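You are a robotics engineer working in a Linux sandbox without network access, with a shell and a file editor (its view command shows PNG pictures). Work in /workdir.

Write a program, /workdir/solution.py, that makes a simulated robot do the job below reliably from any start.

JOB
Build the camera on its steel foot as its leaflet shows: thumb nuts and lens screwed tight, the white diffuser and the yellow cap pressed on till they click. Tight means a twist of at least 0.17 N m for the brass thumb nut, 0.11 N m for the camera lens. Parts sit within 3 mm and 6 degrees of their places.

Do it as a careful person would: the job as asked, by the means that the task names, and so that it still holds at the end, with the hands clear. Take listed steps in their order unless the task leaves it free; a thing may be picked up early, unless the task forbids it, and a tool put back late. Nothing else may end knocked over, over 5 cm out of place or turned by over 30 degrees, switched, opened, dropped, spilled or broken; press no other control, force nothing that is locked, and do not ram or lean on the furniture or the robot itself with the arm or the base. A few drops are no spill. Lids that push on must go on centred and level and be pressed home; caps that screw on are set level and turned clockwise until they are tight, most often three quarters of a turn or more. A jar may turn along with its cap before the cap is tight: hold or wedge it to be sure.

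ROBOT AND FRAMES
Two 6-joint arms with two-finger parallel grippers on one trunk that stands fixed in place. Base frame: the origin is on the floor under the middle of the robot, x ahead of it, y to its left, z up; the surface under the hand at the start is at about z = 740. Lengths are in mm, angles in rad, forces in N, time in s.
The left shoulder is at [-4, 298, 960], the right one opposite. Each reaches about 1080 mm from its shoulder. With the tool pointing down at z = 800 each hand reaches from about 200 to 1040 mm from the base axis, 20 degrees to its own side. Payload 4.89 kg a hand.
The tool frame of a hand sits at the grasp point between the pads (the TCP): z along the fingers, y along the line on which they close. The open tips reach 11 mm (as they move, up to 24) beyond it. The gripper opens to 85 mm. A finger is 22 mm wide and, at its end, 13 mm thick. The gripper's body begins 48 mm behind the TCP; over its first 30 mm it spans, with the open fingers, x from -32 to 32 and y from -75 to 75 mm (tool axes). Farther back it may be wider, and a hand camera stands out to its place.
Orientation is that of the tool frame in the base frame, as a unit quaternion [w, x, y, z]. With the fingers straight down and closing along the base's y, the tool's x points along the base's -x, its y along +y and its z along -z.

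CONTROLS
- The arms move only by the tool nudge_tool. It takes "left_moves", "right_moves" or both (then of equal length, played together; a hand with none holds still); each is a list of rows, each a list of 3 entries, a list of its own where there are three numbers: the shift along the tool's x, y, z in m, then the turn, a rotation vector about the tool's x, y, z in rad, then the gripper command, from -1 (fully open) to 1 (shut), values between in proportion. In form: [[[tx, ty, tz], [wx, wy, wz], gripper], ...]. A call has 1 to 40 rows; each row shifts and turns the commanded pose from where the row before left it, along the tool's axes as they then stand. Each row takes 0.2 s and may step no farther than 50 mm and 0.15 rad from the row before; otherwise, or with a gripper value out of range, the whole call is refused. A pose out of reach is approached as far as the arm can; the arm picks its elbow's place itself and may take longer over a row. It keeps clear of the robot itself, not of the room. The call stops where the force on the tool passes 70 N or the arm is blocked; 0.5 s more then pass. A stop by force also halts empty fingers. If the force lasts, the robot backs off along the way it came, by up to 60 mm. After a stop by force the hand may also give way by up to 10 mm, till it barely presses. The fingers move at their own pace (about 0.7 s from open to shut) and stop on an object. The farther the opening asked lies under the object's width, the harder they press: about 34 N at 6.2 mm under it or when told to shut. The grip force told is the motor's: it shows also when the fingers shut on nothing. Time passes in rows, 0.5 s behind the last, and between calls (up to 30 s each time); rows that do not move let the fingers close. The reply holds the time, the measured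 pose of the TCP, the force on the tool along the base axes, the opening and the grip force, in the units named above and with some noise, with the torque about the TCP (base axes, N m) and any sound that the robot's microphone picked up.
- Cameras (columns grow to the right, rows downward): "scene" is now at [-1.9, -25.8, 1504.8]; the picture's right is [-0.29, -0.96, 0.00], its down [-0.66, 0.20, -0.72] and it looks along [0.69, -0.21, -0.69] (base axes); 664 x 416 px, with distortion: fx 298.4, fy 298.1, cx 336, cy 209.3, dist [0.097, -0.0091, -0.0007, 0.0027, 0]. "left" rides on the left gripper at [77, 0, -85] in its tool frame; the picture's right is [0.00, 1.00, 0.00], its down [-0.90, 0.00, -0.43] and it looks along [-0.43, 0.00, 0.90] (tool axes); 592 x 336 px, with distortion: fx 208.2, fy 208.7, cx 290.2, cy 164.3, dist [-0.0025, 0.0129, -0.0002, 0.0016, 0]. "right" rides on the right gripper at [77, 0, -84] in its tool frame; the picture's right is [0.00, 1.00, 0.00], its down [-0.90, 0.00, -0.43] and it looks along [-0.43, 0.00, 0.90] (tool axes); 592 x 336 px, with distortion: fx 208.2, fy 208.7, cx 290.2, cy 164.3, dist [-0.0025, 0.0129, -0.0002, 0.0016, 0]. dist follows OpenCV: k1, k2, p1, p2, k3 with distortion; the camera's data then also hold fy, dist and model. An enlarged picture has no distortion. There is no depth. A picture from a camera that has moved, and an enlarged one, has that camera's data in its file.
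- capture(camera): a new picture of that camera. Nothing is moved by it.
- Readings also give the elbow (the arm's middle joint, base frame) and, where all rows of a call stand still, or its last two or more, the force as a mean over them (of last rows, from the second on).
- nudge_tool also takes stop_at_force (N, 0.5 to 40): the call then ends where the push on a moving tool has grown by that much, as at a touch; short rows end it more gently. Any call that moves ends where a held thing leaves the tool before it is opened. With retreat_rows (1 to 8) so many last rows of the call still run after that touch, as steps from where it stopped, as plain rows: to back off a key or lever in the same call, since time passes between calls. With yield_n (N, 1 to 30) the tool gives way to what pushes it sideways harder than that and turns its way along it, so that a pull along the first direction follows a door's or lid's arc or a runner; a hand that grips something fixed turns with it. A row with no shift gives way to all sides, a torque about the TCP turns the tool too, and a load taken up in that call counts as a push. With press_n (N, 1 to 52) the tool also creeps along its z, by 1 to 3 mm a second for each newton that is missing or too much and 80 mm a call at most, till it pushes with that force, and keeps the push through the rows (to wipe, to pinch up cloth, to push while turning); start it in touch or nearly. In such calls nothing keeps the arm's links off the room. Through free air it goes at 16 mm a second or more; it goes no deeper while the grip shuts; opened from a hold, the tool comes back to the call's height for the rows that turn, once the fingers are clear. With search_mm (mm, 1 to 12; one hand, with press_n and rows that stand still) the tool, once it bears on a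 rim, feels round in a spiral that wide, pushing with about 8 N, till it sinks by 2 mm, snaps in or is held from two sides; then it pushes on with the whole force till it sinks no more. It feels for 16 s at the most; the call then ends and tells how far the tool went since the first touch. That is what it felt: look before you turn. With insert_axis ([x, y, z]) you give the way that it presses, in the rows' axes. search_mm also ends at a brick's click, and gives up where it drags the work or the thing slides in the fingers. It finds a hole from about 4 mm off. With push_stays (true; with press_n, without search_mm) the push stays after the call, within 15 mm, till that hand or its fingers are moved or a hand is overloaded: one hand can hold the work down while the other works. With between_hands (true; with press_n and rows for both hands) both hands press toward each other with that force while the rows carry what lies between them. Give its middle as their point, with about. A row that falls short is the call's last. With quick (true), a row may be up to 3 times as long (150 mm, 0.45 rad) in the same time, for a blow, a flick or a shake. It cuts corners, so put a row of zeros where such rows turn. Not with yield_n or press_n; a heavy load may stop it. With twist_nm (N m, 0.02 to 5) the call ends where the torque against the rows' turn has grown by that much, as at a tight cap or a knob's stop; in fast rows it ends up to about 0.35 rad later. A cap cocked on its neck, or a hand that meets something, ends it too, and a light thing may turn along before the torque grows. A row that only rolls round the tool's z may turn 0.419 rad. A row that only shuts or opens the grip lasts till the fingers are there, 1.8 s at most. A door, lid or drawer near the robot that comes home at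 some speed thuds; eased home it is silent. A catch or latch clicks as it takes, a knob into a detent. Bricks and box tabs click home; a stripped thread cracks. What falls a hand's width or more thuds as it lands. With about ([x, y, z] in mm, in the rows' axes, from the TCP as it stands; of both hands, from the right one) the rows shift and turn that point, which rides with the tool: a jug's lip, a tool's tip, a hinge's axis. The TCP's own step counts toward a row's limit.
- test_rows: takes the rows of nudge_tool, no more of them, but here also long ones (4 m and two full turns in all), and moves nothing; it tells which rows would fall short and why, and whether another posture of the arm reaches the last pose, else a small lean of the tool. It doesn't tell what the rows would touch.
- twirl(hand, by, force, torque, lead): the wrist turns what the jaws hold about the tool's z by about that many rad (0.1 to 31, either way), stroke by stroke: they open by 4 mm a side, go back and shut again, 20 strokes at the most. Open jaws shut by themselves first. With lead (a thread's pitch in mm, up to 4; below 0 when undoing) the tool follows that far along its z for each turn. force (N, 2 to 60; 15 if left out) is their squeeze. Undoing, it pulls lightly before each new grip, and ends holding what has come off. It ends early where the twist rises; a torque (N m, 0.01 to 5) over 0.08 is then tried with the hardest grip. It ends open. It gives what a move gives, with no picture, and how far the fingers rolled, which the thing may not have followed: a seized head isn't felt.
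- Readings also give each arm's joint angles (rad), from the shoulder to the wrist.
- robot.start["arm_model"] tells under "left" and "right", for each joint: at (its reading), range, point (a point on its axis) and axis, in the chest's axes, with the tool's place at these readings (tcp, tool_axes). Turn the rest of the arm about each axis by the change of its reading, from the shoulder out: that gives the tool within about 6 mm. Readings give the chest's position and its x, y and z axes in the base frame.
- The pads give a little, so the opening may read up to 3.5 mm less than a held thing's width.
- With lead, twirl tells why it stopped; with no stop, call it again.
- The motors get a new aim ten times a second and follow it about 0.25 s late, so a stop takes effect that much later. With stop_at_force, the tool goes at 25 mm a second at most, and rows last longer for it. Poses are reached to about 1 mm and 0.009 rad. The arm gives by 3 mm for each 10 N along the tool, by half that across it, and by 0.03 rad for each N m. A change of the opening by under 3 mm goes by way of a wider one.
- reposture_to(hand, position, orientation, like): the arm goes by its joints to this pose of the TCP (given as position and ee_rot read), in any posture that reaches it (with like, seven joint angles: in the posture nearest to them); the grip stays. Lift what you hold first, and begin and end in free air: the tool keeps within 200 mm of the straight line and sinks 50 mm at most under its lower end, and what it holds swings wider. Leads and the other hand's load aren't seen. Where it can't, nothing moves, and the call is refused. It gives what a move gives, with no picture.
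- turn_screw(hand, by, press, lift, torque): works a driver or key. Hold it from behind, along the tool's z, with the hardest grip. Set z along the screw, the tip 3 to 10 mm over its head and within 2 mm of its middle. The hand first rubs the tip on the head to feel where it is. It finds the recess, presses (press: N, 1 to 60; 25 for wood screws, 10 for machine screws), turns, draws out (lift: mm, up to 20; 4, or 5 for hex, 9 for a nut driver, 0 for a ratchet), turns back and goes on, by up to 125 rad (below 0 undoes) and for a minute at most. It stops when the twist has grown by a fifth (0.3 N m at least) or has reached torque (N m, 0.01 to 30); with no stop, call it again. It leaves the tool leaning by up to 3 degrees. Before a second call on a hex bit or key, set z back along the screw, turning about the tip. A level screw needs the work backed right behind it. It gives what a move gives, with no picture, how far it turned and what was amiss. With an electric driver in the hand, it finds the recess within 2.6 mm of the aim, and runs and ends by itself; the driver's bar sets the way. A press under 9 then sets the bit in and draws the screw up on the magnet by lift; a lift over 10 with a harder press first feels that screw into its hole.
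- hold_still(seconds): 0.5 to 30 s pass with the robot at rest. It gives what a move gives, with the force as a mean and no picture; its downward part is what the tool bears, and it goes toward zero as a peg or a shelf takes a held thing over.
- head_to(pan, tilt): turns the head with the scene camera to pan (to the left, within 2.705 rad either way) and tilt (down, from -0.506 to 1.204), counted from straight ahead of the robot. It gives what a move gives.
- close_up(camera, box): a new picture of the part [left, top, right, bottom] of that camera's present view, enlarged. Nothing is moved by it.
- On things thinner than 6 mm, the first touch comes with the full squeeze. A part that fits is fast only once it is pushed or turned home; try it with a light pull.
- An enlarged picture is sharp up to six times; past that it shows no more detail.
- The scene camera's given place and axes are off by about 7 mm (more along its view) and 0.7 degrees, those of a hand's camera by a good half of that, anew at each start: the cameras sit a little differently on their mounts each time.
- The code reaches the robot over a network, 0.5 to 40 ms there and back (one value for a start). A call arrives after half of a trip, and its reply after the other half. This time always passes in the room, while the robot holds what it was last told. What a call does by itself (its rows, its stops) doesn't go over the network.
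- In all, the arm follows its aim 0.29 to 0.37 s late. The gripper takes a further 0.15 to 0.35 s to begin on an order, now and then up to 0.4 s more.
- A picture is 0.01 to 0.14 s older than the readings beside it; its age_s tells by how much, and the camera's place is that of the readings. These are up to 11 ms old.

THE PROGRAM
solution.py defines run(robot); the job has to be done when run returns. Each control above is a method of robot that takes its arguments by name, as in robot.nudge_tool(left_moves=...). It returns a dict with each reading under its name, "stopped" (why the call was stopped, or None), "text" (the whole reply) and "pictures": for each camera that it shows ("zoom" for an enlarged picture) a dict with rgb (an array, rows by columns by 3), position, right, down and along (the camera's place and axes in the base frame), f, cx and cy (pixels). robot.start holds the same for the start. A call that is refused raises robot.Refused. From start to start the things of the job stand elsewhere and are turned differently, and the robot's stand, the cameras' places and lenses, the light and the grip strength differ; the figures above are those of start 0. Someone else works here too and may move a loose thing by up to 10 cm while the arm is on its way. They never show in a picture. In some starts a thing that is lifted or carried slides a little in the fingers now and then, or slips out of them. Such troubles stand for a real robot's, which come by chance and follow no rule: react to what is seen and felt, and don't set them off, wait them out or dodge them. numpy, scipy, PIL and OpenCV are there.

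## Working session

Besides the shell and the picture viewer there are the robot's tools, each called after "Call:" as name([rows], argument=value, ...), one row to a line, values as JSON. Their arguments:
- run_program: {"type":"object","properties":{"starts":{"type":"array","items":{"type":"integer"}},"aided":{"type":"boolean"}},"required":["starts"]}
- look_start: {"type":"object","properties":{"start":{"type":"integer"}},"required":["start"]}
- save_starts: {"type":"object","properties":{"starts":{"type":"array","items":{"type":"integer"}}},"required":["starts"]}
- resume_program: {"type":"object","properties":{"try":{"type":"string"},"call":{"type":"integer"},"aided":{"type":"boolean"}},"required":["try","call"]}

Start 0 reads:
time_s: 0.0
left_position: [560.5, 8.3, 1036.8]
left_ee_rot: [0.0, 0.0, 1.0, 0.0]
left_force: [-0.7, 0.3, -0.2]
left_wrist_torque: [0.0, -0.03, 0.01]
left_opening: 85.4
left_grip_force: 0.0
left_joint angles: [0.48, 0.361, 0.0, 1.412, 1.773, 1.571, 0.48]
left_elbow: [190.0, 343.1, 1356.3]
right_position: [506.7, -438.5, 991.9]
right_ee_rot: [0.0, 0.0, 1.0, 0.0]
right_force: [-0.1, -0.4, 0.7]
right_wrist_torque: [0.02, 0.02, -0.01]
right_opening: 84.9
right_grip_force: 0.0
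right_joint angles: [-0.346, -0.084, 0.0, 2.046, 1.962, 1.571, -0.346]
right_elbow: [26.6, -400.8, 1383.5]
chest position: [-0.0, -0.1, 960.1]
chest axes: [[1.0, 0.0, 0.0], [0.0, 1.0, 0.0], [0.0, 0.0, 1.0]]
head pan, tilt: [-0.298, 0.768]
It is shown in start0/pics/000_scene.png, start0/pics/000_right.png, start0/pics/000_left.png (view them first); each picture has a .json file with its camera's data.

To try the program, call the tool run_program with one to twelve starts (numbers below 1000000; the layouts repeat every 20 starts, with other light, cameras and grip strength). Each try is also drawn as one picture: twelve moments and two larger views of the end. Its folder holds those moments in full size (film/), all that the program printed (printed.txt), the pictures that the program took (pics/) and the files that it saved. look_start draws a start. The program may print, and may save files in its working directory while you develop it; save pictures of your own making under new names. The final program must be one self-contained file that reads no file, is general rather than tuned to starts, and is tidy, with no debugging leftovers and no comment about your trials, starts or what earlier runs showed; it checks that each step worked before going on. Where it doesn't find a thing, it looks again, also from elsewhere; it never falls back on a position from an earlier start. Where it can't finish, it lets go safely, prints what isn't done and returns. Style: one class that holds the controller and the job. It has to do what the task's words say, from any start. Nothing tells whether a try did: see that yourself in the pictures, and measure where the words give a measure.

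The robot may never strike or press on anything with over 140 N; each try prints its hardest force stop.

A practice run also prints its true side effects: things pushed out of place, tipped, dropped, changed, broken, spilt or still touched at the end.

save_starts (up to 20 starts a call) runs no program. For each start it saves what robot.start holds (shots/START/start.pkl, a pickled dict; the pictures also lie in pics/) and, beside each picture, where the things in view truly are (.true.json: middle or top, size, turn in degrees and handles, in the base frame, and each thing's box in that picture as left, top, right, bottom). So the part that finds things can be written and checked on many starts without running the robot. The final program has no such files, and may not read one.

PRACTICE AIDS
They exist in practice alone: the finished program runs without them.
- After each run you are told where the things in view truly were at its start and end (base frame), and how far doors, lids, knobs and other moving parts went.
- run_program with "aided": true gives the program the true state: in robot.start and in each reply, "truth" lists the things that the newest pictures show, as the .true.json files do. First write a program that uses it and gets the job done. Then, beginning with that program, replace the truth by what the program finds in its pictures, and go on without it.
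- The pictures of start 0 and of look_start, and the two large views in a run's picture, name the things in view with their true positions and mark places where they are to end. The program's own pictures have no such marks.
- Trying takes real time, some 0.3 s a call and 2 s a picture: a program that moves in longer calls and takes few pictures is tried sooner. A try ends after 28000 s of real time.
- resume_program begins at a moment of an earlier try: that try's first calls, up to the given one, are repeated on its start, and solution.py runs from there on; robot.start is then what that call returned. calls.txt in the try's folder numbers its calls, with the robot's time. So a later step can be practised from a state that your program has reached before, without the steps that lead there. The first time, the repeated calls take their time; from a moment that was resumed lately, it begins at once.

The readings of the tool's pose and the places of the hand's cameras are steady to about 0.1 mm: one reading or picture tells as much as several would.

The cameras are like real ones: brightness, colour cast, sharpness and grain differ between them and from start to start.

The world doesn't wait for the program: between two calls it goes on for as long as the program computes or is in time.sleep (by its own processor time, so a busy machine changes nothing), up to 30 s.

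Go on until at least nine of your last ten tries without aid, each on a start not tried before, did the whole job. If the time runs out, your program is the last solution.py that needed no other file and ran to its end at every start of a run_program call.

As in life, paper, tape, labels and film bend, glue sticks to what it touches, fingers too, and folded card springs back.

```bash
cd /workdir; ls -laR . | head -50; for f in start0/pics/*.json; do echo $f; cat $f; echo; done; nproc; free -g; python3 -V
```

```text
.:
total 16
drwxr-xr-x  4 agent agent 4096 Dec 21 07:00 .
drwxr-xr-x 22 root  root  4096 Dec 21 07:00 ..
drwxr-xr-x  2 agent agent 4096 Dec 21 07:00 pics
drwxr-xr-x  3 agent agent 4096 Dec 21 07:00 start0

./pics:
total 8
drwxr-xr-x 2 agent agent 4096 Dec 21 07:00 .
drwxr-xr-x 4 agent agent 4096 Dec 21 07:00 ..

./start0:
total 12
drwxr-xr-x 3 agent agent 4096 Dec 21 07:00 .
drwxr-xr-x 4 agent agent 4096 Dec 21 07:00 ..
drwxr-xr-x 2 agent agent 4096 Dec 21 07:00 pics

./start0/pics:
total 908
drwxr-xr-x 2 agent agent   4096 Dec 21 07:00 .
drwxr-xr-x 3 agent agent   4096 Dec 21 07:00 ..
-rw-r--r-- 1 agent agent    268 Jan  1  1970 000_left.json
-rw-r--r-- 1 agent agent 253675 Jan  1  1970 000_left.png
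-rw-r--r-- 1 agent agent    273 Jan  1  1970 000_right.json
-rw-r--r-- 1 agent agent 295520 Jan  1  1970 000_right.png
-rw-r--r-- 1 agent agent    270 Jan  1  1970 000_scene.json
-rw-r--r-- 1 agent agent 354659 Jan  1  1970 000_scene.png
start0/pics/000_left.json
{"position": [482.7, 7.4, 1121.7], "right": [-0.0007, 1.0, 0.0002], "down": [0.903, 0.0005, 0.4296], "along": [0.4296, 0.0005, -0.903], "f": 208.2, "cx": 290.2, "cy": 164.3, "fy": 208.7, "dist": [-0.0025, 0.0129, -0.0002, 0.0016, 0], "model": "radial", "age_s": 0.108}
start0/pics/000_right.json
{"position": [429.6, -437.7, 1077.0], "right": [-0.0011, 1.0, 0.0003], "down": [0.9029, 0.0008, 0.4298], "along": [0.4298, 0.0007, -0.9029], "f": 208.2, "cx": 290.2, "cy": 164.3, "fy": 208.7, "dist": [-0.0025, 0.0129, -0.0002, 0.0016, 0], "model": "radial", "age_s": 0.094}
start0/pics/000_scene.json
{"position": [-1.9, -25.8, 1504.8], "right": [-0.2933, -0.956, 0.0], "down": [-0.6641, 0.2038, -0.7194], "along": [0.6877, -0.211, -0.6946], "f": 298.4, "cx": 336.0, "cy": 209.3, "fy": 298.1, "dist": [0.097, -0.0091, -0.0007, 0.0027, 0], "model": "radial", "age_s": 0.1}
2
               total        used        free      shared  buff/cache   available
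Mem:               3           0           3           0           0           3
Swap:              0           0           0
Python 3.13.15
```

View /workdir/start0/pics/000_scene.png

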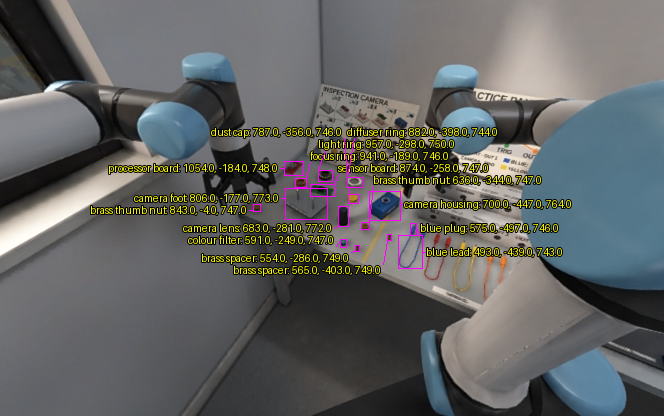

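View /workdir/start0/pics/000_right.png

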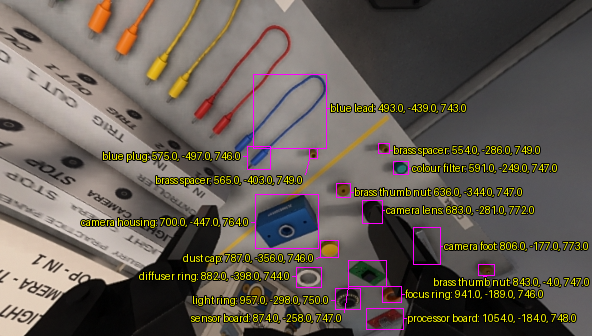

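View /workdir/start0/pics/000_left.png

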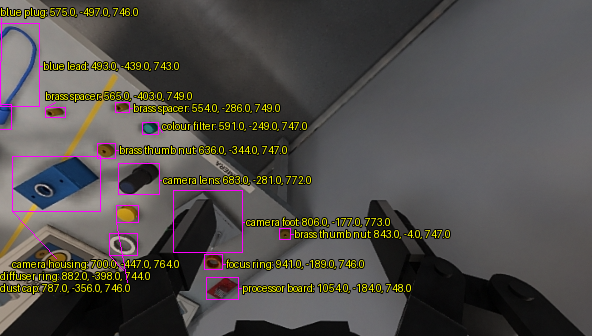

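Call:
save_starts(starts=[0,1,2,3,4,5,6,7,8,9,10,11,12,13,14,15,16,17,18,19])

```text
shots/0: start.pkl, pics/000_scene.true.json, pics/000_right.true.json, pics/000_left.true.json
shots/1: start.pkl, pics/000_scene.true.json, pics/000_right.true.json, pics/000_left.true.json
shots/2: start.pkl, pics/000_scene.true.json, pics/000_right.true.json, pics/000_left.true.json
shots/3: start.pkl, pics/000_scene.true.json, pics/000_right.true.json, pics/000_left.true.json
shots/4: start.pkl, pics/000_scene.true.json, pics/000_right.true.json, pics/000_left.true.json
shots/5: start.pkl, pics/000_scene.true.json, pics/000_right.true.json, pics/000_left.true.json
shots/6: start.pkl, pics/000_scene.true.json, pics/000_right.true.json, pics/000_left.true.json
shots/7: start.pkl, pics/000_scene.true.json, pics/000_right.true.json, pics/000_left.true.json
shots/8: start.pkl, pics/000_scene.true.json, pics/000_right.true.json, pics/000_left.true.json
shots/9: start.pkl, pics/000_scene.true.json, pics/000_right.true.json, pics/000_left.true.json
shots/10: start.pkl, pics/000_scene.true.json, pics/000_right.true.json, pics/000_left.true.json
shots/11: start.pkl, pics/000_scene.true.json, pics/000_right.true.json, pics/000_left.true.json
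shots/12: start.pkl, pics/000_scene.true.json, pics/000_right.true.json, pics/000_left.true.json
shots/13: start.pkl, pics/000_scene.true.json, pics/000_right.true.json, pics/000_left.true.json
shots/14: start.pkl, pics/000_scene.true.json, pics/000_right.true.json, pics/000_left.true.json
shots/15: start.pkl, pics/000_scene.true.json, pics/000_right.true.json, pics/000_left.true.json
shots/16: start.pkl, pics/000_scene.true.json, pics/000_right.true.json, pics/000_left.true.json
shots/17: start.pkl, pics/000_scene.true.json, pics/000_right.true.json, pics/000_left.true.json
shots/18: start.pkl, pics/000_scene.true.json, pics/000_right.true.json, pics/000_left.true.json
shots/19: start.pkl, pics/000_scene.true.json, pics/000_right.true.json, pics/000_left.true.json
```

Call:
look_start(start=1)

```text
time_s: 0.0
left_position: [557.7, 56.3, 1037.1]
left_ee_rot: [0.0, 0.0, 1.0, 0.0]
left_force: [0.1, 0.0, 0.0]
left_wrist_torque: [-0.01, 0.01, -0.01]
left_opening: 85.2
left_grip_force: 0.0
left_joint angles: [0.412, 0.286, 0.0, 1.513, 1.799, 1.571, 0.412]
left_elbow: [166.8, 361.9, 1367.4]
right_position: [578.1, -469.8, 984.9]
right_ee_rot: [0.0, 0.0, 1.0, 0.0]
right_force: [0.8, 0.0, -0.5]
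right_wrist_torque: [0.01, 0.02, -0.02]
right_opening: 85.2
right_grip_force: 0.1
right_joint angles: [-0.356, 0.103, 0.0, 1.878, 1.981, 1.571, -0.356]
right_elbow: [104.6, -428.4, 1383.7]
chest position: [0.0, -0.0, 960.0]
chest axes: [[1.0, 0.0, 0.0], [0.0, 1.0, 0.0], [0.0, 0.0, 1.0]]
head pan, tilt: [-0.546, 0.824]
pictures: runs/002_start1/pics/000_scene.png, runs/002_start1/pics/000_right.png, runs/002_start1/pics/000_left.png
```

```bash
cd /workdir; ls -R shots/0 runs; cat shots/0/pics/000_scene.true.json; echo; python3 -c "
import pickle
d=pickle.load(open('shots/0/start.pkl','rb'))
for k,v in d.items():
    if k=='pictures':
        for c,p in v.items(): print(c,{kk:(vv.shape if hasattr(vv,'shape') else vv) for kk,vv in p.items()})
    else: print(k,':',v)
"
```

```text
runs:
002_start1

runs/002_start1:
pics

runs/002_start1/pics:
000_left.json
000_left.png
000_right.json
000_right.png
000_scene.json
000_scene.png

shots/0:
pics
start.pkl

shots/0/pics:
000_left.json
000_left.png
000_left.true.json
000_right.json
000_right.png
000_right.true.json
000_scene.json
000_scene.png
000_scene.true.json
{"time_s": 0.0, "things": [{"name": "camera foot", "centre": [806.0, -177.0, 773.0], "size": [130.0, 90.0, 66.0], "yaw": -147.0, "tilt": 0, "foot_top_z": [740.0, 806.0], "box": [285, 188, 327, 219]}, {"name": "processor board", "centre": [1054.0, -184.0, 748.0], "size": [88.0, 44.0, 15.0], "yaw": 135.0, "tilt": 0, "foot_top_z": [740.0, 755.0], "box": [284, 161, 303, 175]}, {"name": "brass spacer", "centre": [554.0, -286.0, 749.0], "size": [12.0, 12.0, 18.0], "yaw": 6.0, "tilt": 0, "foot_top_z": [740.0, 758.0], "box": [355, 245, 359, 251]}, {"name": "brass spacer", "centre": [565.0, -403.0, 749.0], "size": [12.0, 12.0, 18.0], "yaw": 143.0, "tilt": 0, "foot_top_z": [740.0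, 758.0], "box": [387, 234, 391, 240]}, {"name": "sensor board", "centre": [874.0, -258.0, 747.0], "size": [88.0, 44.0, 13.0], "yaw": -126.0, "tilt": 0, "foot_top_z": [740.0, 753.0], "box": [310, 184, 334, 196]}, {"name": "camera housing", "centre": [700.0, -447.0, 764.0], "size": [102.0, 56.0, 49.0], "yaw": 118.0, "tilt": 0, "foot_top_z": [740.0, 789.0], "box": [369, 191, 400, 220]}, {"name": "colour filter", "centre": [591.0, -249.0, 747.0], "size": [20.0, 20.0, 15.0], "yaw": 29.0, "tilt": 0, "foot_top_z": [740.0, 755.0], "box": [340, 239, 346, 247]}, {"name": "focus ring", "centre": [941.0, -189.0, 746.0], "size": [42.0, 42.0, 12.0], "yaw": 110.0, "tilt": 0, "foot_top_z": [740.0, 752.0], "box": [295, 178, 306, 187]}, {"name": "light ring", "centre": [957.0, -298.0, 750.0], "size": [58.0, 58.0, 20.0], "yaw": -163.0, "tilt": 0, "foot_top_z": [740.0, 760.0], "box": [318, 170, 332, 181]}, {"name": "brass thumb nut", "centre": [843.0, -4.0, 747.0], "size": [25.0, 25.0, 14.0], "yaw": -153.0, "tilt": 0, "foot_top_z": [740.0, 754.0], "box": [253, 204, 260, 211]}, {"name": "brass thumb nut", "centre": [636.0, -344.0, 747.0], "size": [25.0, 25.0, 14.0], "yaw": -130.0, "tilt": 0, "foot_top_z": [740.0, 754.0], "box": [361, 222, 369, 229]}, {"name": "camera lens", "centre": [683.0, -281.0, 772.0], "size": [38.0, 38.0, 65.0], "yaw": -165.0, "tilt": 0, "foot_top_z": [740.0, 805.0], "box": [338, 206, 348, 226]}, {"name": "diffuser ring", "centre": [882.0, -398.0, 744.0], "size": [58.0, 58.0, 9.0], "yaw": -125.0, "tilt": 0, "foot_top_z": [740.0, 749.0], "box": [347, 177, 362, 187]}, {"name": "dust cap", "centre": [787.0, -356.0, 746.0], "size": [37.0, 37.0, 13.0], "yaw": -13.0, "tilt": 0, "foot_top_z": [740.0, 753.0], "box": [348, 194, 358, 203]}, {"name": "blue lead", "centre": [493.0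, -439.0, 743.0], "corners": [[462.0, -389.0, 742.0], [445.0, -404.0, 742.0], [531.0, -502.0, 746.0], [555.0, -477.0, 746.0]], "top_z": 746.0, "box": [398, 235, 422, 268]}, {"name": "blue plug", "centre": [575.0, -497.0, 746.0], "size": [13.0, 13.0, 58.0], "yaw": -135.0, "tilt": 90, "foot_top_z": [740.0, 753.0], "box": [410, 223, 416, 235]}]}
stopped : None
text : time_s: 0.0
left_position: [560.5, 8.3, 1036.8]
left_ee_rot: [0.0, 0.0, 1.0, 0.0]
left_force: [-0.7, 0.3, -0.2]
left_wrist_torque: [0.0, -0.03, 0.01]
left_opening: 85.4
left_grip_force: 0.0
left_joint angles: [0.48, 0.361, 0.0, 1.412, 1.773, 1.571, 0.48]
left_elbow: [190.0, 343.1, 1356.3]
right_position: [506.7, -438.5, 991.9]
right_ee_rot: [0.0, 0.0, 1.0, 0.0]
right_force: [-0.1, -0.4, 0.7]
right_wrist_torque: [0.02, 0.02, -0.01]
right_opening: 84.9
right_grip_force: 0.0
right_joint angles: [-0.346, -0.084, 0.0, 2.046, 1.962, 1.571, -0.346]
right_elbow: [26.6, -400.8, 1383.5]
chest position: [-0.0, -0.1, 960.1]
chest axes: [[1.0, 0.0, 0.0], [0.0, 1.0, 0.0], [0.0, 0.0, 1.0]]
head pan, tilt: [-0.298, 0.768]
time_s : 0.0
left_position : [560.5, 8.3, 1036.8]
left_ee_rot : [0.0, 0.0, 1.0, 0.0]
left_force : [-0.7, 0.3, -0.2]
left_wrist_torque : [0.0, -0.03, 0.01]
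left_opening : 85.4
left_grip_force : 0.0
left_joint angles : [0.48, 0.361, 0.0, 1.412, 1.773, 1.571, 0.48]
left_elbow : [190.0, 343.1, 1356.3]
right_position : [506.7, -438.5, 991.9]
right_ee_rot : [0.0, 0.0, 1.0, 0.0]
right_force : [-0.1, -0.4, 0.7]
right_wrist_torque : [0.02, 0.02, -0.01]
right_opening : 84.9
right_grip_force : 0.0
right_joint angles : [-0.346, -0.084, 0.0, 2.046, 1.962, 1.571, -0.346]
right_elbow : [26.6, -400.8, 1383.5]
chest position : [-0.0, -0.1, 960.1]
chest axes : [[1.0, 0.0, 0.0], [0.0, 1.0, 0.0], [0.0, 0.0, 1.0]]
head pan, tilt : [-0.298, 0.768]
scene {'position': (3,), 'right': (3,), 'down': (3,), 'along': (3,), 'f': 298.4, 'cx': 336.0, 'cy': 209.3, 'fy': 298.1, 'dist': (5,), 'model': 'radial', 'age_s': 0.1, 'rgb': (416, 664, 3)}
right {'position': (3,), 'right': (3,), 'down': (3,), 'along': (3,), 'f': 208.2, 'cx': 290.2, 'cy': 164.3, 'fy': 208.7, 'dist': (5,), 'model': 'radial', 'age_s': 0.094, 'rgb': (336, 592, 3)}
left {'position': (3,), 'right': (3,), 'down': (3,), 'along': (3,), 'f': 208.2, 'cx': 290.2, 'cy': 164.3, 'fy': 208.7, 'dist': (5,), 'model': 'radial', 'age_s': 0.108, 'rgb': (336, 592, 3)}
arm_model : {'left': {'at': [0.48031, 0.36111, 0.0, 1.41197, 1.77308, 1.5708, 0.48031], 'range': [[-2.96706, 2.96706], [-1.65806, 1.95477], [0.0, 0.0], [0.03491, 2.86234], [-1.15192, 4.76475], [-2.96706, 2.96706], [-3.05433, 3.05433]], 'point': [[60.0, 420.0, 0.0], [-3.8, 297.6, 0.0], [-3.8, 297.6, 0.0], [189.9, 344.4, 397.6], [530.5, 166.9, 318.8], [471.8, 54.3, 318.8], [560.5, 8.1, 218.8]], 'axis': [[0.0, 0.0, -1.0], [0.4621, 0.8868, 0.0], [0.0, 0.0, 0.0], [0.4621, 0.8868, 0.0], [-0.4621, -0.8868, 0.0], [0.8868, -0.4621, 0.0], [0.0, 0.0001, 1.0]], 'slides': [False, False, False, False, False, False, False], 'tcp': [560.5, 8.1, 76.8], 'tool_axes':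 [[-1.0, 0.0, 0.0], [0.0, 1.0, -0.0001], [0.0, -0.0001, -1.0]]}, 'right': {'at': [-0.3454, -0.08412, 0.0, 2.04622, 1.96227, 1.5708, -0.3454], 'range': [[-2.96706, 2.96706], [-1.65806, 1.95477], [0.0, 0.0], [0.03491, 2.86234], [-1.15192, 4.76475], [-2.96706, 2.96706], [-3.05433, 3.05433]], 'point': [[60.0, -420.0, 0.0], [106.7, -290.2, 0.0], [106.7, -290.2, 0.0], [28.8, -401.3, 423.5], [369.7, -524.0, 274.0], [412.7, -404.5, 274.0], [506.8, -438.4, 174.0]], 'axis': [[0.0, 0.0, 1.0], [0.3386, 0.9409, 0.0], [0.0, 0.0, 0.0], [0.3386, 0.9409, 0.0], [-0.3386, -0.9409, 0.0], [-0.9409, 0.3386, -0.0001], [0.0001, 0.0, -1.0]], 'slides': [False, False, False, False, False, False, False], 'tcp': [506.8, -438.4, 32.0], 'tool_axes': [[-1.0, 0.0, -0.0001], [0.0, 1.0, 0.0], [0.0001, 0.0, -1.0]]}}
```

View /workdir/runs/002_start1/pics/000_scene.png

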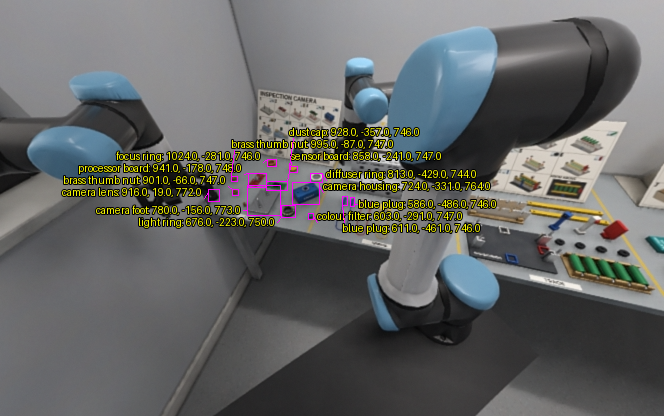

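```bash
cd /workdir; mkdir -p tmp; cat > tmp/sheet.py <<'E'
import pickle,numpy as np,cv2,json
from PIL import Image
ims=[]
for s in range(20):
    d=pickle.load(open(f'shots/{s}/start.pkl','rb'))
    im=d['pictures']['scene']['rgb'].copy()
    cv2.putText(im,str(s),(5,25),0,0.9,(255,255,0),2)
    ims.append(im)
    print(s,d['left_position'],d['right_position'],d['head pan, tilt'],im.shape,d['pictures']['right']['rgb'].shape,d['pictures']['right']['f'],d['pictures']['scene']['f'],d['pictures']['scene']['position'], d['chest position'])
for k in range(0,20,9):
    g=ims[k:k+9]
    while len(g)<9: g.append(np.zeros_like(ims[0]))
    g=[cv2.resize(x,(664,416)) for x in g]
    Image.fromarray(np.vstack([np.hstack(g[i:i+3]) for i in (0,3,6)])).save(f'tmp/sheet{k}.png')
E
python3 tmp/sheet.py; python3 - <<'E'
import json,glob
for s in range(20):
    T={}
    for c in ('scene','left','right'):
        for t in json.load(open(f'/workdir/shots/{s}/pics/000_{c}.true.json'))['things']:
            T[(t['name'],tuple(t.get('centre',t.get('top',[]))))]=t
    print(s)
    for k,t in sorted(T.items()):
        print('   ',k[0],k[1],t.get('size'),t.get('yaw'),t.get('tilt'))
    if s>2: break
E
```

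```text
0 [560.5, 8.3, 1036.8] [506.7, -438.5, 991.9] [-0.298, 0.768] (416, 664, 3) (336, 592, 3) 208.2 298.4 [  -1.9  -25.8 1504.8] [-0.0, -0.1, 960.1]
1 [557.7, 56.3, 1037.1] [578.1, -469.8, 984.9] [-0.546, 0.824] (416, 664, 3) (336, 592, 3) 208.2 241.9 [ -13.3  -44.2 1500. ] [0.0, -0.0, 960.0]
2 [398.1, 553.6, 1054.0] [558.8, 45.8, 1044.7] [0.592, 0.787] (416, 664, 3) (336, 592, 3) 208.2 291.3 [ -13.8   48.5 1503.2] [0.1, 0.0, 959.9]
3 [430.8, 604.2, 1000.1] [559.3, 40.6, 1034.4] [0.553, 0.784] (416, 664, 3) (336, 592, 3) 208.2 239.7 [ -11.8   45.8 1503.5] [-0.1, 0.1, 959.9]
4 [409.7, 498.1, 1061.5] [472.4, 42.4, 1066.2] [0.393, 0.782] (416, 664, 3) (336, 592, 3) 208.2 262.5 [-1.1000e+00  3.5100e+01  1.4989e+03] [-0.2, 0.1, 960.0]
5 [559.6, 32.6, 1048.7] [501.6, -445.8, 1072.1] [-0.229, 0.763] (416, 664, 3) (336, 592, 3) 208.2 296.6 [  -0.   -19.9 1505.2] [-0.1, -0.0, 960.0]
6 [385.5, 490.9, 1074.3] [559.4, 36.9, 1060.6] [0.469, 0.829] (416, 664, 3) (336, 592, 3) 208.2 337.5 [ -10.5   38.3 1499.5] [-0.2, 0.0, 960.1]
7 [629.7, 118.3, 1032.0] [571.5, -483.1, 1052.6] [-0.246, 0.724] (416, 664, 3) (336, 592, 3) 208.2 264.2 [ 1.3000e+00 -2.2000e+01  1.5086e+03] [-0.1, -0.1, 960.0]
8 [560.5, -7.7, 1006.8] [504.4, -564.6, 1016.5] [-0.272, 0.771] (416, 664, 3) (336, 592, 3) 208.2 277.4 [-1.5000e+00 -2.3600e+01  1.5044e+03] [0.0, -0.0, 960.0]
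9 [419.3, 445.6, 990.8] [559.8, 32.0, 1019.8] [0.431, 0.817] (416, 664, 3) (336, 592, 3) 208.2 282.3 [  -8.3   35.6 1500.6] [-0.1, -0.1, 960.1]
10 [560.5, 4.2, 1021.5] [534.9, -532.8, 1002.3] [-0.215, 0.806] (416, 664, 3) (336, 592, 3) 208.2 243.7 [  -2.   -18.3 1501.4] [0.0, 0.0, 960.0]
11 [382.3, 409.9, 993.6] [468.1, 76.1, 1073.3] [0.534, 0.766] (416, 664, 3) (336, 592, 3) 208.2 316.8 [ -10.2   44.8 1505. ] [-0.0, 0.1, 959.9]
12 [646.6, 11.3, 986.0] [457.9, -472.1, 1064.5] [-0.332, 0.775] (416, 664, 3) (336, 592, 3) 208.2 338.7 [  -3.2  -28.5 1504.2] [0.1, -0.1, 959.9]
13 [430.2, 483.1, 1017.8] [470.3, 61.8, 1061.2] [0.405, 0.773] (416, 664, 3) (336, 592, 3) 208.2 334.2 [  -5.4   34.5 1504.3] [0.1, 0.1, 960.0]
14 [538.7, 155.1, 998.1] [612.8, -316.6, 1035.0] [-0.274, 0.737] (416, 664, 3) (336, 592, 3) 208.2 261.8 [ 1.0000e-01 -2.4200e+01  1.5076e+03] [-0.0, 0.1, 960.0]
15 [622.2, 103.5, 1009.5] [496.9, -366.4, 984.3] [-0.232, 0.775] (416, 664, 3) (336, 592, 3) 208.2 335.6 [-7.0000e-01 -2.0200e+01  1.5041e+03] [-0.0, -0.0, 960.1]
16 [544.2, 134.0, 1075.2] [605.6, -509.5, 1005.2] [-0.232, 0.796] (416, 664, 3) (336, 592, 3) 208.2 318.1 [  -1.8  -20.  1502.5] [-0.1, -0.1, 960.2]
17 [460.7, 661.0, 1035.6] [557.1, 62.2, 1035.5] [0.506, 0.815] (416, 664, 3) (336, 592, 3) 208.2 250.4 [ -11.2   41.5 1500.6] [-0.0, -0.2, 960.1]
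18 [401.7, 390.8, 1083.0] [555.8, -71.7, 1011.0] [0.325, 0.801] (416, 664, 3) (336, 592, 3) 208.2 266.9 [  -4.3   27.5 1501.9] [-0.0, 0.0, 960.2]
19 [417.0, 561.2, 1078.4] [560.6, 8.8, 1070.4] [0.55, 0.792] (416, 664, 3) (336, 592, 3) 208.2 295.1 [ -12.1   45.3 1502.6] [-0.1, -0.0, 960.1]
0
    blue lead (493.0, -439.0, 743.0) None None None
    blue plug (575.0, -497.0, 746.0) [13.0, 13.0, 58.0] -135.0 90
    brass spacer (554.0, -286.0, 749.0) [12.0, 12.0, 18.0] 6.0 0
    brass spacer (565.0, -403.0, 749.0) [12.0, 12.0, 18.0] 143.0 0
    brass thumb nut (636.0, -344.0, 747.0) [25.0, 25.0, 14.0] -130.0 0
    brass thumb nut (843.0, -4.0, 747.0) [25.0, 25.0, 14.0] -153.0 0
    camera foot (806.0, -177.0, 773.0) [130.0, 90.0, 66.0] -147.0 0
    camera housing (700.0, -447.0, 764.0) [102.0, 56.0, 49.0] 118.0 0
    camera lens (683.0, -281.0, 772.0) [38.0, 38.0, 65.0] -165.0 0
    colour filter (591.0, -249.0, 747.0) [20.0, 20.0, 15.0] 29.0 0
    diffuser ring (882.0, -398.0, 744.0) [58.0, 58.0, 9.0] -125.0 0
    dust cap (787.0, -356.0, 746.0) [37.0, 37.0, 13.0] -13.0 0
    focus ring (941.0, -189.0, 746.0) [42.0, 42.0, 12.0] 110.0 0
    light ring (957.0, -298.0, 750.0) [58.0, 58.0, 20.0] -163.0 0
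    processor board (1054.0, -184.0, 748.0) [88.0, 44.0, 15.0] 135.0 0
    sensor board (874.0, -258.0, 747.0) [88.0, 44.0, 13.0] -126.0 0
1
    blue plug (586.0, -486.0, 746.0) [13.0, 13.0, 58.0] -135.0 90
    blue plug (611.0, -461.0, 746.0) [13.0, 13.0, 58.0] -135.0 90
    brass spacer (732.0, -442.0, 749.0) [12.0, 12.0, 18.0] -44.0 0
    brass spacer (803.0, -80.0, 749.0) [12.0, 12.0, 18.0] -88.0 0
    brass thumb nut (901.0, -66.0, 747.0) [25.0, 25.0, 14.0] 160.0 0
    brass thumb nut (995.0, -87.0, 747.0) [25.0, 25.0, 14.0] 22.0 0
    camera foot (780.0, -156.0, 773.0) [130.0, 90.0, 66.0] 137.0 0
    camera housing (724.0, -331.0, 764.0) [102.0, 56.0, 49.0] 91.0 0
    camera lens (916.0, 19.0, 772.0) [38.0, 38.0, 65.0] -8.0 0
    colour filter (603.0, -291.0, 747.0) [20.0, 20.0, 15.0] 180.0 0
    diffuser ring (813.0, -429.0, 744.0) [58.0, 58.0, 9.0] 96.0 0
    dust cap (928.0, -357.0, 746.0) [37.0, 37.0, 13.0] -162.0 0
    focus ring (1024.0, -281.0, 746.0) [42.0, 42.0, 12.0] -106.0 0
    light ring (676.0, -223.0, 750.0) [58.0, 58.0, 20.0] 66.0 0
    processor board (941.0, -178.0, 748.0) [88.0, 44.0, 15.0] -48.0 0
    sensor board (858.0, -241.0, 747.0) [88.0, 44.0, 13.0] -131.0 0
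2
    brass spacer (600.0, 273.0, 749.0) [12.0, 12.0, 18.0] -55.0 0
    brass spacer (681.0, 225.0, 749.0) [12.0, 12.0, 18.0] -129.0 0
    brass thumb nut (647.0, 563.0, 747.0) [25.0, 25.0, 14.0] -147.0 0
    brass thumb nut (727.0, 400.0, 747.0) [25.0, 25.0, 14.0] -159.0 0
    camera foot (610.0, 406.0, 773.0) [130.0, 90.0, 66.0] 123.0 0
    camera housing (768.0, 297.0, 764.0) [102.0, 56.0, 49.0] 88.0 0
    camera lens (610.0, 633.0, 772.0) [38.0, 38.0, 65.0] 96.0 0
    colour filter (637.0, 242.0, 747.0) [20.0, 20.0, 15.0] -157.0 0
    diffuser ring (834.0, 405.0, 744.0) [58.0, 58.0, 9.0] 61.0 0
    dust cap (710.0, 584.0, 746.0) [37.0, 37.0, 13.0] 150.0 0
    focus ring (540.0, 600.0, 746.0) [42.0, 42.0, 12.0] 146.0 0
    light ring (814.0, 502.0, 750.0) [58.0, 58.0, 20.0] -60.0 0
    processor board (649.0, 708.0, 748.0) [88.0, 44.0, 15.0] 162.0 0
    red lead (609.0, 58.0, 743.0) None None None
    sensor board (812.0, 644.0, 747.0) [88.0, 44.0, 13.0] -89.0 0
    yellow lead (610.0, -22.0, 743.0) None None None
3
    brass spacer (693.0, 267.0, 749.0) [12.0, 12.0, 18.0] -164.0 0
    brass spacer (751.0, 555.0, 749.0) [12.0, 12.0, 18.0] -76.0 0
    brass thumb nut (701.0, 581.0, 747.0) [25.0, 25.0, 14.0] -13.0 0
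    brass thumb nut (802.0, 564.0, 747.0) [25.0, 25.0, 14.0] 79.0 0
    camera foot (604.0, 493.0, 773.0) [130.0, 90.0, 66.0] -100.0 0
    camera housing (596.0, 324.0, 764.0) [102.0, 56.0, 49.0] 151.0 0
    camera lens (612.0, 615.0, 772.0) [38.0, 38.0, 65.0] -97.0 0
    colour filter (635.0, 205.0, 747.0) [20.0, 20.0, 15.0] 144.0 0
    diffuser ring (788.0, 449.0, 744.0) [58.0, 58.0, 9.0] 159.0 0
    dust cap (796.0, 227.0, 746.0) [37.0, 37.0, 13.0] -45.0 0
    focus ring (832.0, 659.0, 746.0) [42.0, 42.0, 12.0] -13.0 0
    light ring (541.0, 657.0, 750.0) [58.0, 58.0, 20.0] -102.0 0
    processor board (699.0, 663.0, 748.0) [88.0, 44.0, 15.0] -70.0 0
    red lead (609.0, 58.0, 743.0) None None None
    sensor board (702.0, 472.0, 747.0) [88.0, 44.0, 13.0] -94.0 0
    yellow lead (610.0, -22.0, 743.0) None None None
```

View /workdir/tmp/sheet0.png

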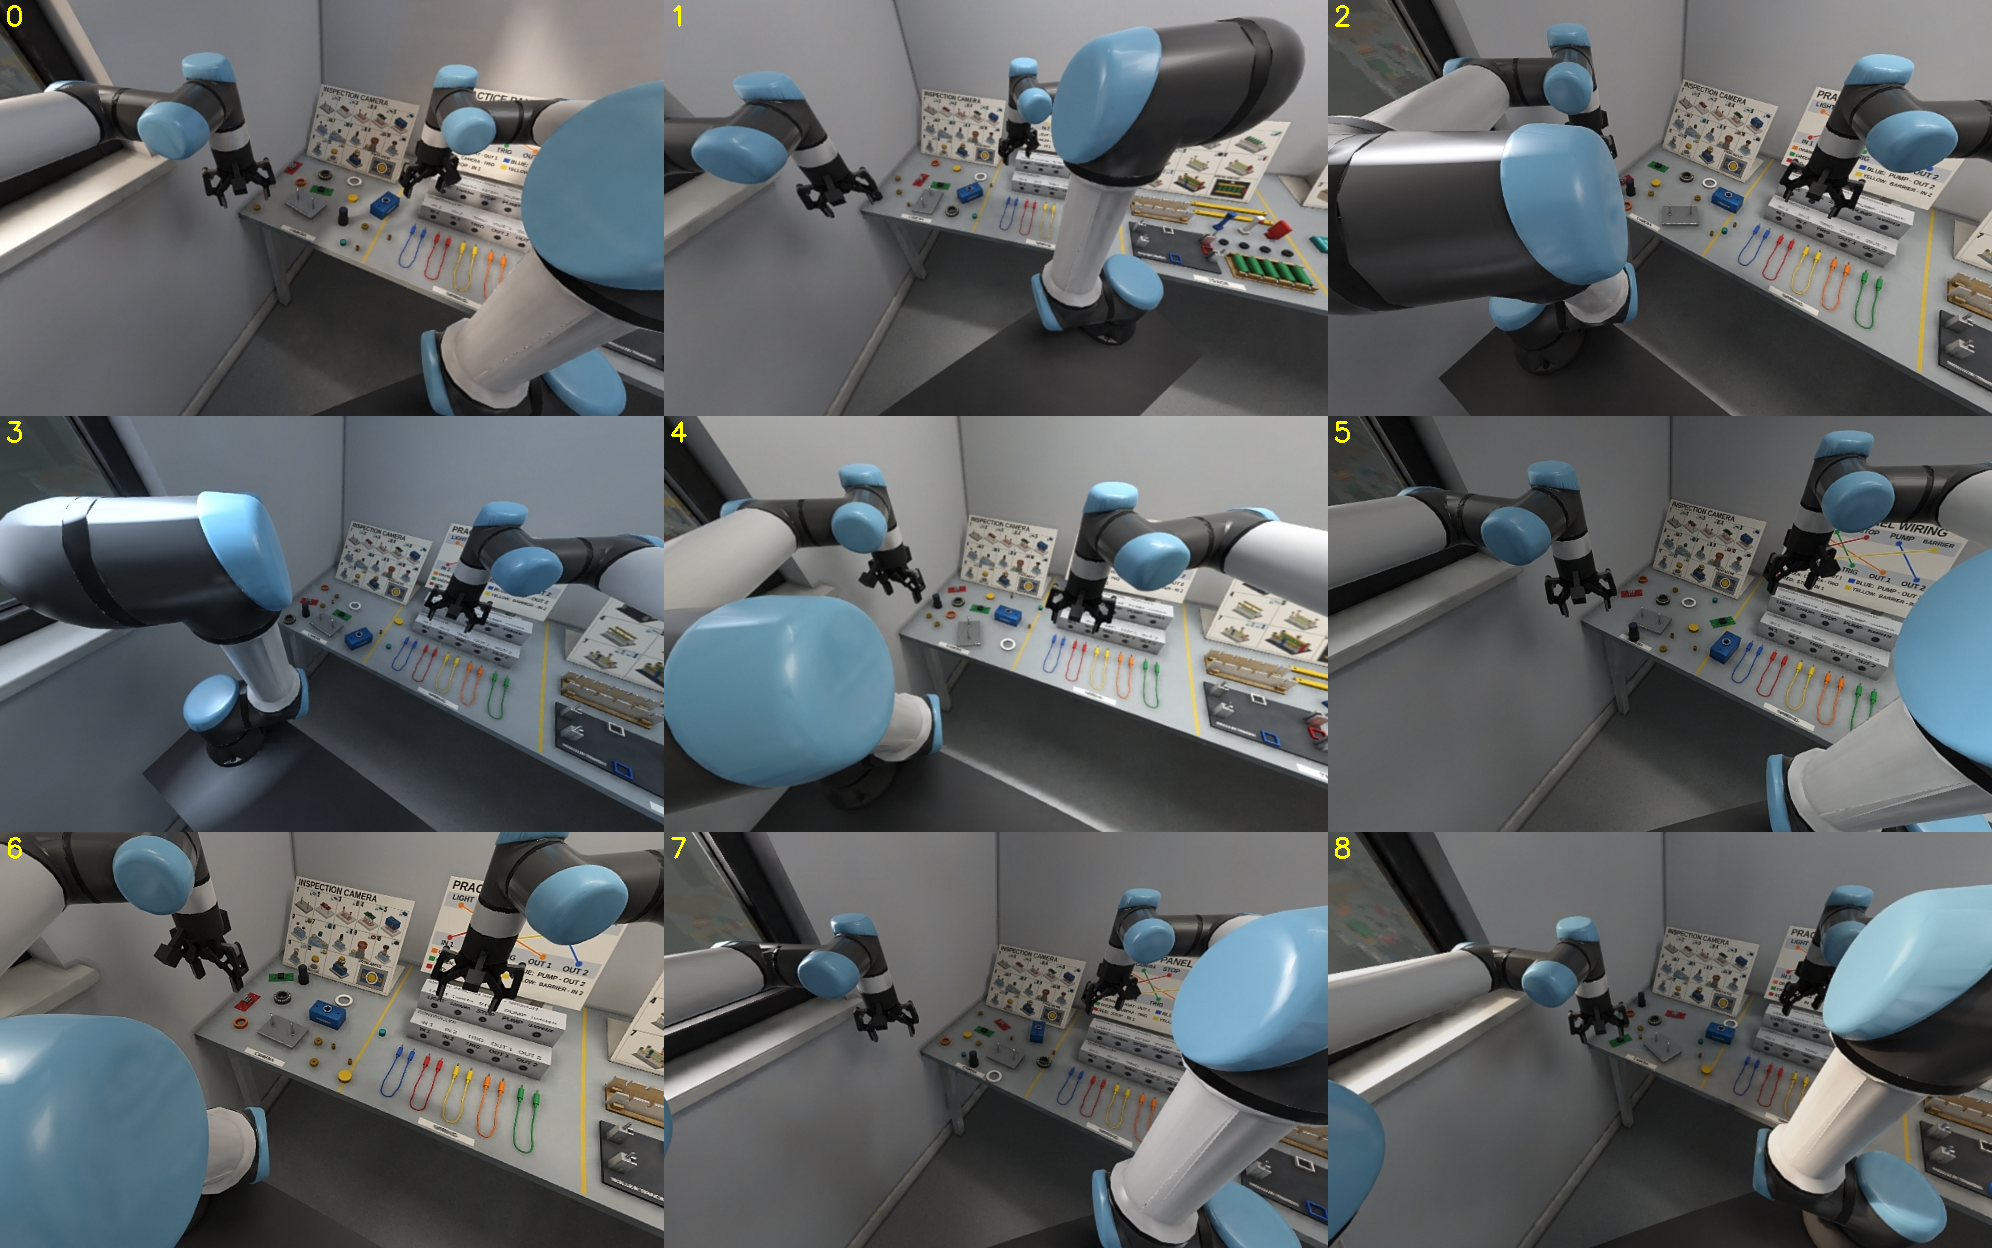

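View /workdir/tmp/sheet9.png

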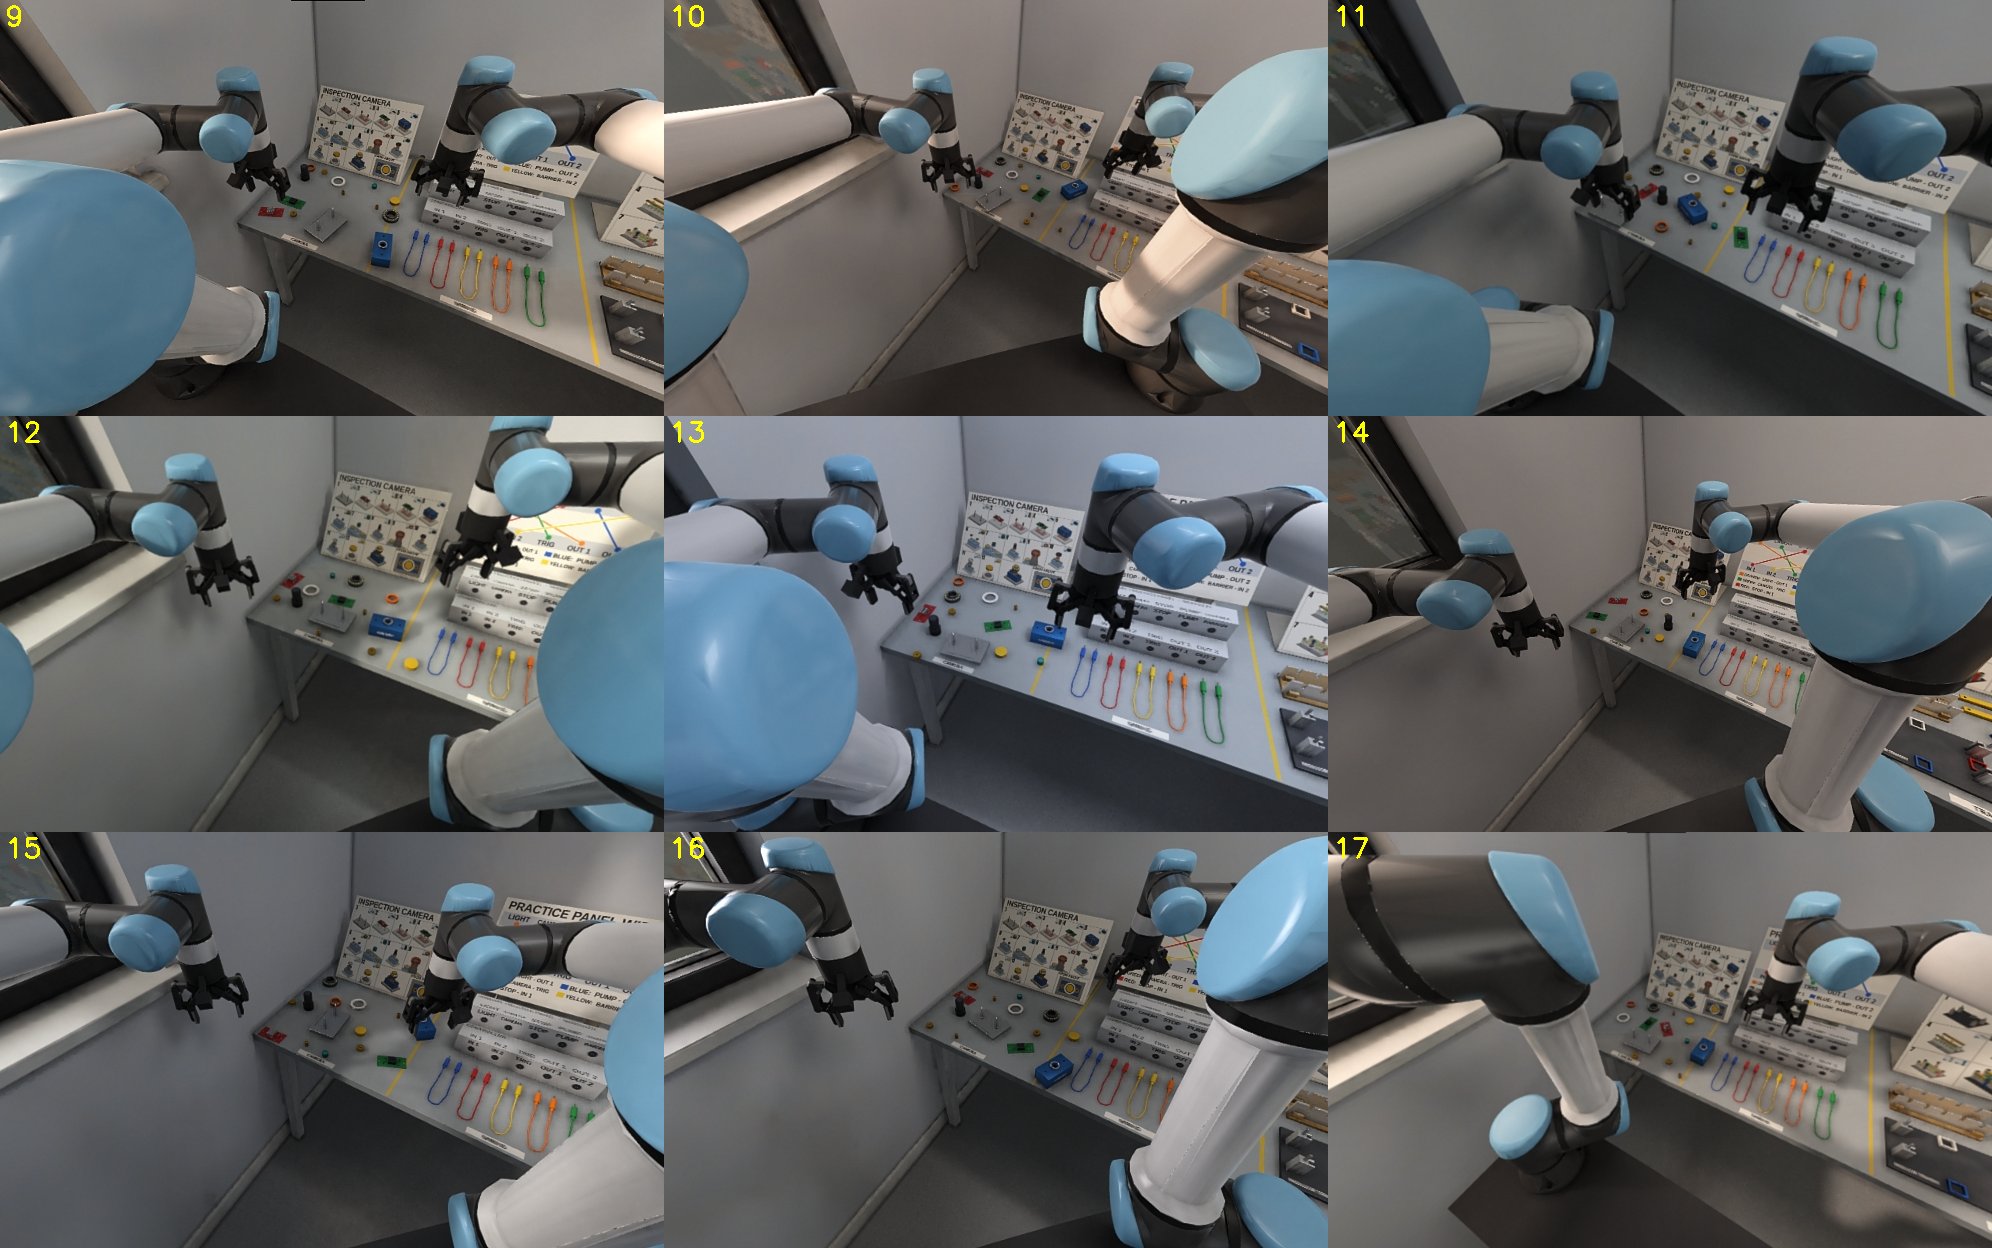

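```bash
cd /workdir; cat > solution.py <<'E'
import numpy as np, pickle
from scipy.spatial.transform import Rotation as Rot

def run(robot):
    s = robot.start
    print(s.get('truth'))
    r = robot.close_up(camera='scene', box=[300, 78, 430, 185])
    print(r['text'])
    print({k: v for k, v in r['pictures']['zoom'].items() if k != 'rgb'}, r['pictures']['zoom']['rgb'].shape)
    r = robot.close_up(camera='scene', box=[240, 150, 410, 260])
    print(r['pictures']['zoom']['rgb'].shape)
    for b in ([315, 80, 375, 125], [365, 90, 425, 135], [305, 115, 365, 165], [355, 130, 415, 185]):
        r = robot.close_up(camera='scene', box=b)
        print(r['pictures']['zoom']['rgb'].shape)
    r = robot.close_up(camera='right', box=[240, 130, 440, 336])
    print({k: v for k, v in r['pictures']['zoom'].items() if k != 'rgb'}, r['pictures']['zoom']['rgb'].shape)
    r = robot.nudge_tool(right_moves=[[[0, 0, -0.01], [0, 0, 0], -1]])
    print(r.keys(), r['text'], r['pictures'].keys())
    r = robot.capture(camera='right')
    print(r.keys(), r['text'], r['pictures'].keys())
    r = robot.test_rows(right_moves=[[[-0.5, 0.25, 0.2], [0, 0, 0], -1]])
    print(r.keys(), r['text'])
    r = robot.test_rows(right_moves=[[[-0.6, 0.4, 0.1], [0, 0, 0], -1]])
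    print(r.keys(), r['text'])
    print([a for a in dir(robot)])
E
```

```text
(no output)
```

Call:
run_program(starts=[0], aided=true)

```text
start 0: the program ran to its end; ended at 1 s after 11 calls; force stops 0; side effects: none; picture: runs/003_start0/film.png
truly, at the start (base frame, mm): camera foot middle [806.0, -177.0, 773.0], turned -147.0 degrees; processor board middle [1054.0, -184.0, 748.0], turned 135.0 degrees; brass spacer middle [554.0, -286.0, 749.0], turned 6.0 degrees; brass spacer middle [565.0, -403.0, 749.0], turned 143.0 degrees; sensor board middle [874.0, -258.0, 747.0], turned -126.0 degrees; camera housing middle [700.0, -447.0, 764.0], turned 118.0 degrees; colour filter middle [591.0, -249.0, 747.0], turned 29.0 degrees; focus ring middle [941.0, -189.0, 746.0], turned 110.0 degrees; light ring middle [957.0, -298.0, 750.0], turned -163.0 degrees; brass thumb nut middle [843.0, -4.0, 747.0], turned -153.0 degrees; brass thumb nut middle [636.0, -344.0, 747.0], turned -130.0 degrees; camera lens middle [683.0, -281.0, 772.0], turned -165.0 degrees; diffuser ring middle [882.0, -398.0, 744.0], turned -125.0 degrees; dust cap middle [787.0, -356.0, 746.0], turned -13.0 degrees; blue lead middle [493.0, -439.0, 743.0]; blue plug middle [575.0, -497.0, 746.0], turned -135.0 degrees
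truly, at the end (base frame, mm): camera foot middle [806.0, -177.0, 773.0], turned -147.0 degrees; processor board middle [1054.0, -184.0, 748.0], turned 135.0 degrees; brass spacer middle [554.0, -286.0, 749.0], turned 6.0 degrees; brass spacer middle [565.0, -403.0, 749.0], turned 143.0 degrees; sensor board middle [874.0, -258.0, 747.0], turned -126.0 degrees; camera housing middle [700.0, -447.0, 764.0], turned 118.0 degrees; colour filter middle [591.0, -249.0, 747.0], turned 29.0 degrees; focus ring middle [941.0, -189.0, 746.0], turned 110.0 degrees; light ring middle [957.0, -298.0, 750.0], turned -163.0 degrees; brass thumb nut middle [843.0, -4.0, 747.0], turned -153.0 degrees; brass thumb nut middle [636.0, -344.0, 747.0], turned -130.0 degrees; camera lens middle [683.0, -281.0, 772.0], turned -165.0 degrees; diffuser ring middle [882.0, -398.0, 744.0], turned -125.0 degrees; dust cap middle [787.0, -356.0, 746.0], turned -13.0 degrees; blue lead middle [493.0, -439.0, 743.0]; blue plug middle [575.0, -497.0, 746.0], turned -135.0 degrees
]), 'right': array([-1.e-03,  1.e+00,  3.e-04]), 'down': array([9.027e-01, 8.000e-04, 4.304e-01]), 'along': array([ 4.304e-01,  6.000e-04, -9.027e-01]), 'f': 340.1, 'cx': 215.4, 'cy': 55.7, 'age_s': 0.08} (335, 592, 3)
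dict_keys(['stopped', 'text', 'time_s', 'left_position', 'left_ee_rot', 'left_force', 'left_wrist_torque', 'left_opening', 'left_grip_force', 'left_joint angles', 'left_elbow', 'right_position', 'right_ee_rot', 'right_force', 'right_wrist_torque', 'right_opening', 'right_grip_force', 'right_joint angles', 'right_elbow', "right joints allow a turn about the tool's z of", 'chest position', 'chest axes', 'head pan, tilt', 'truth', 'pictures']) time_s: 1.1
left_position: [560.5, 8.3, 1036.8]
left_ee_rot: [0.0, 0.0, 1.0, 0.0]
left_force: [-0.5, 0.5, 0.0]
left_wrist_torque: [-0.01, -0.01, 0.02]
left_opening: 85.4
left_grip_force: 0.0
left_joint angles: [0.48, 0.361, 0.0, 1.412, 1.773, 1.571, 0.48]
left_elbow: [190.0, 343.1, 1356.3]
right_position: [507.3, -437.2, 1001.7]
right_ee_rot: [0.0, 0.0, 1.0, 0.0]
right_force: [0.3, 0.2, 0.3]
right_wrist_torque: [0.0, 0.0, 0.02]
right_opening: 84.9
right_grip_force: 0.0
right_joint angles: [-0.342, -0.093, 0.0, 2.028, 1.936, 1.571, -0.342]
right_elbow: [22.4, -403.5, 1384.5]
right joints allow a turn about the tool's z of: [3.316, -2.618]
chest position: [-0.0, -0.1, 960.1]
chest axes: [[1.0, 0.0, 0.0], [0.0, 1.0, 0.0], [0.0, 0.0, 1.0]]
head pan, tilt: [-0.298, 0.768] dict_keys([])
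dict_keys(['stopped', 'text', 'taken', 'truth', 'pictures']) taken dict_keys(['right'])
dict_keys(['stopped', 'text', 'right hand would fall short', 'truth', 'pictures']) right hand would fall short: row 1 (row 1: joint 3 at its end (1 is at the shoulder); short by 58.0 mm and 0.0 rad; no clear posture reaches the last pose from here)
dict_keys(['stopped', 'text', 'right hand would fall short', 'truth', 'pictures']) right hand would fall short: row 1 (row 1: joint 3 at its end (1 is at the shoulder); short by 223.0 mm and 0.0 rad; no clear posture reaches the last pose from here)
['Refused', '__class__', '__delattr__', '__dict__', '__dir__', '__doc__', '__eq__', '__firstlineno__', '__format__', '__ge__', '__getattr__', '__getattribute__', '__getstate__', '__gt__', '__hash__', '__init__', '__init_subclass__', '__le__', '__lt__', '__module__', '__ne__', '__new__', '__reduce__', '__reduce_ex__', '__repr__', '__setattr__', '__sizeof__', '__static_attributes__', '__str__', '__subclasshook__', '__weakref__', '_answer', '_n', 'start']
```

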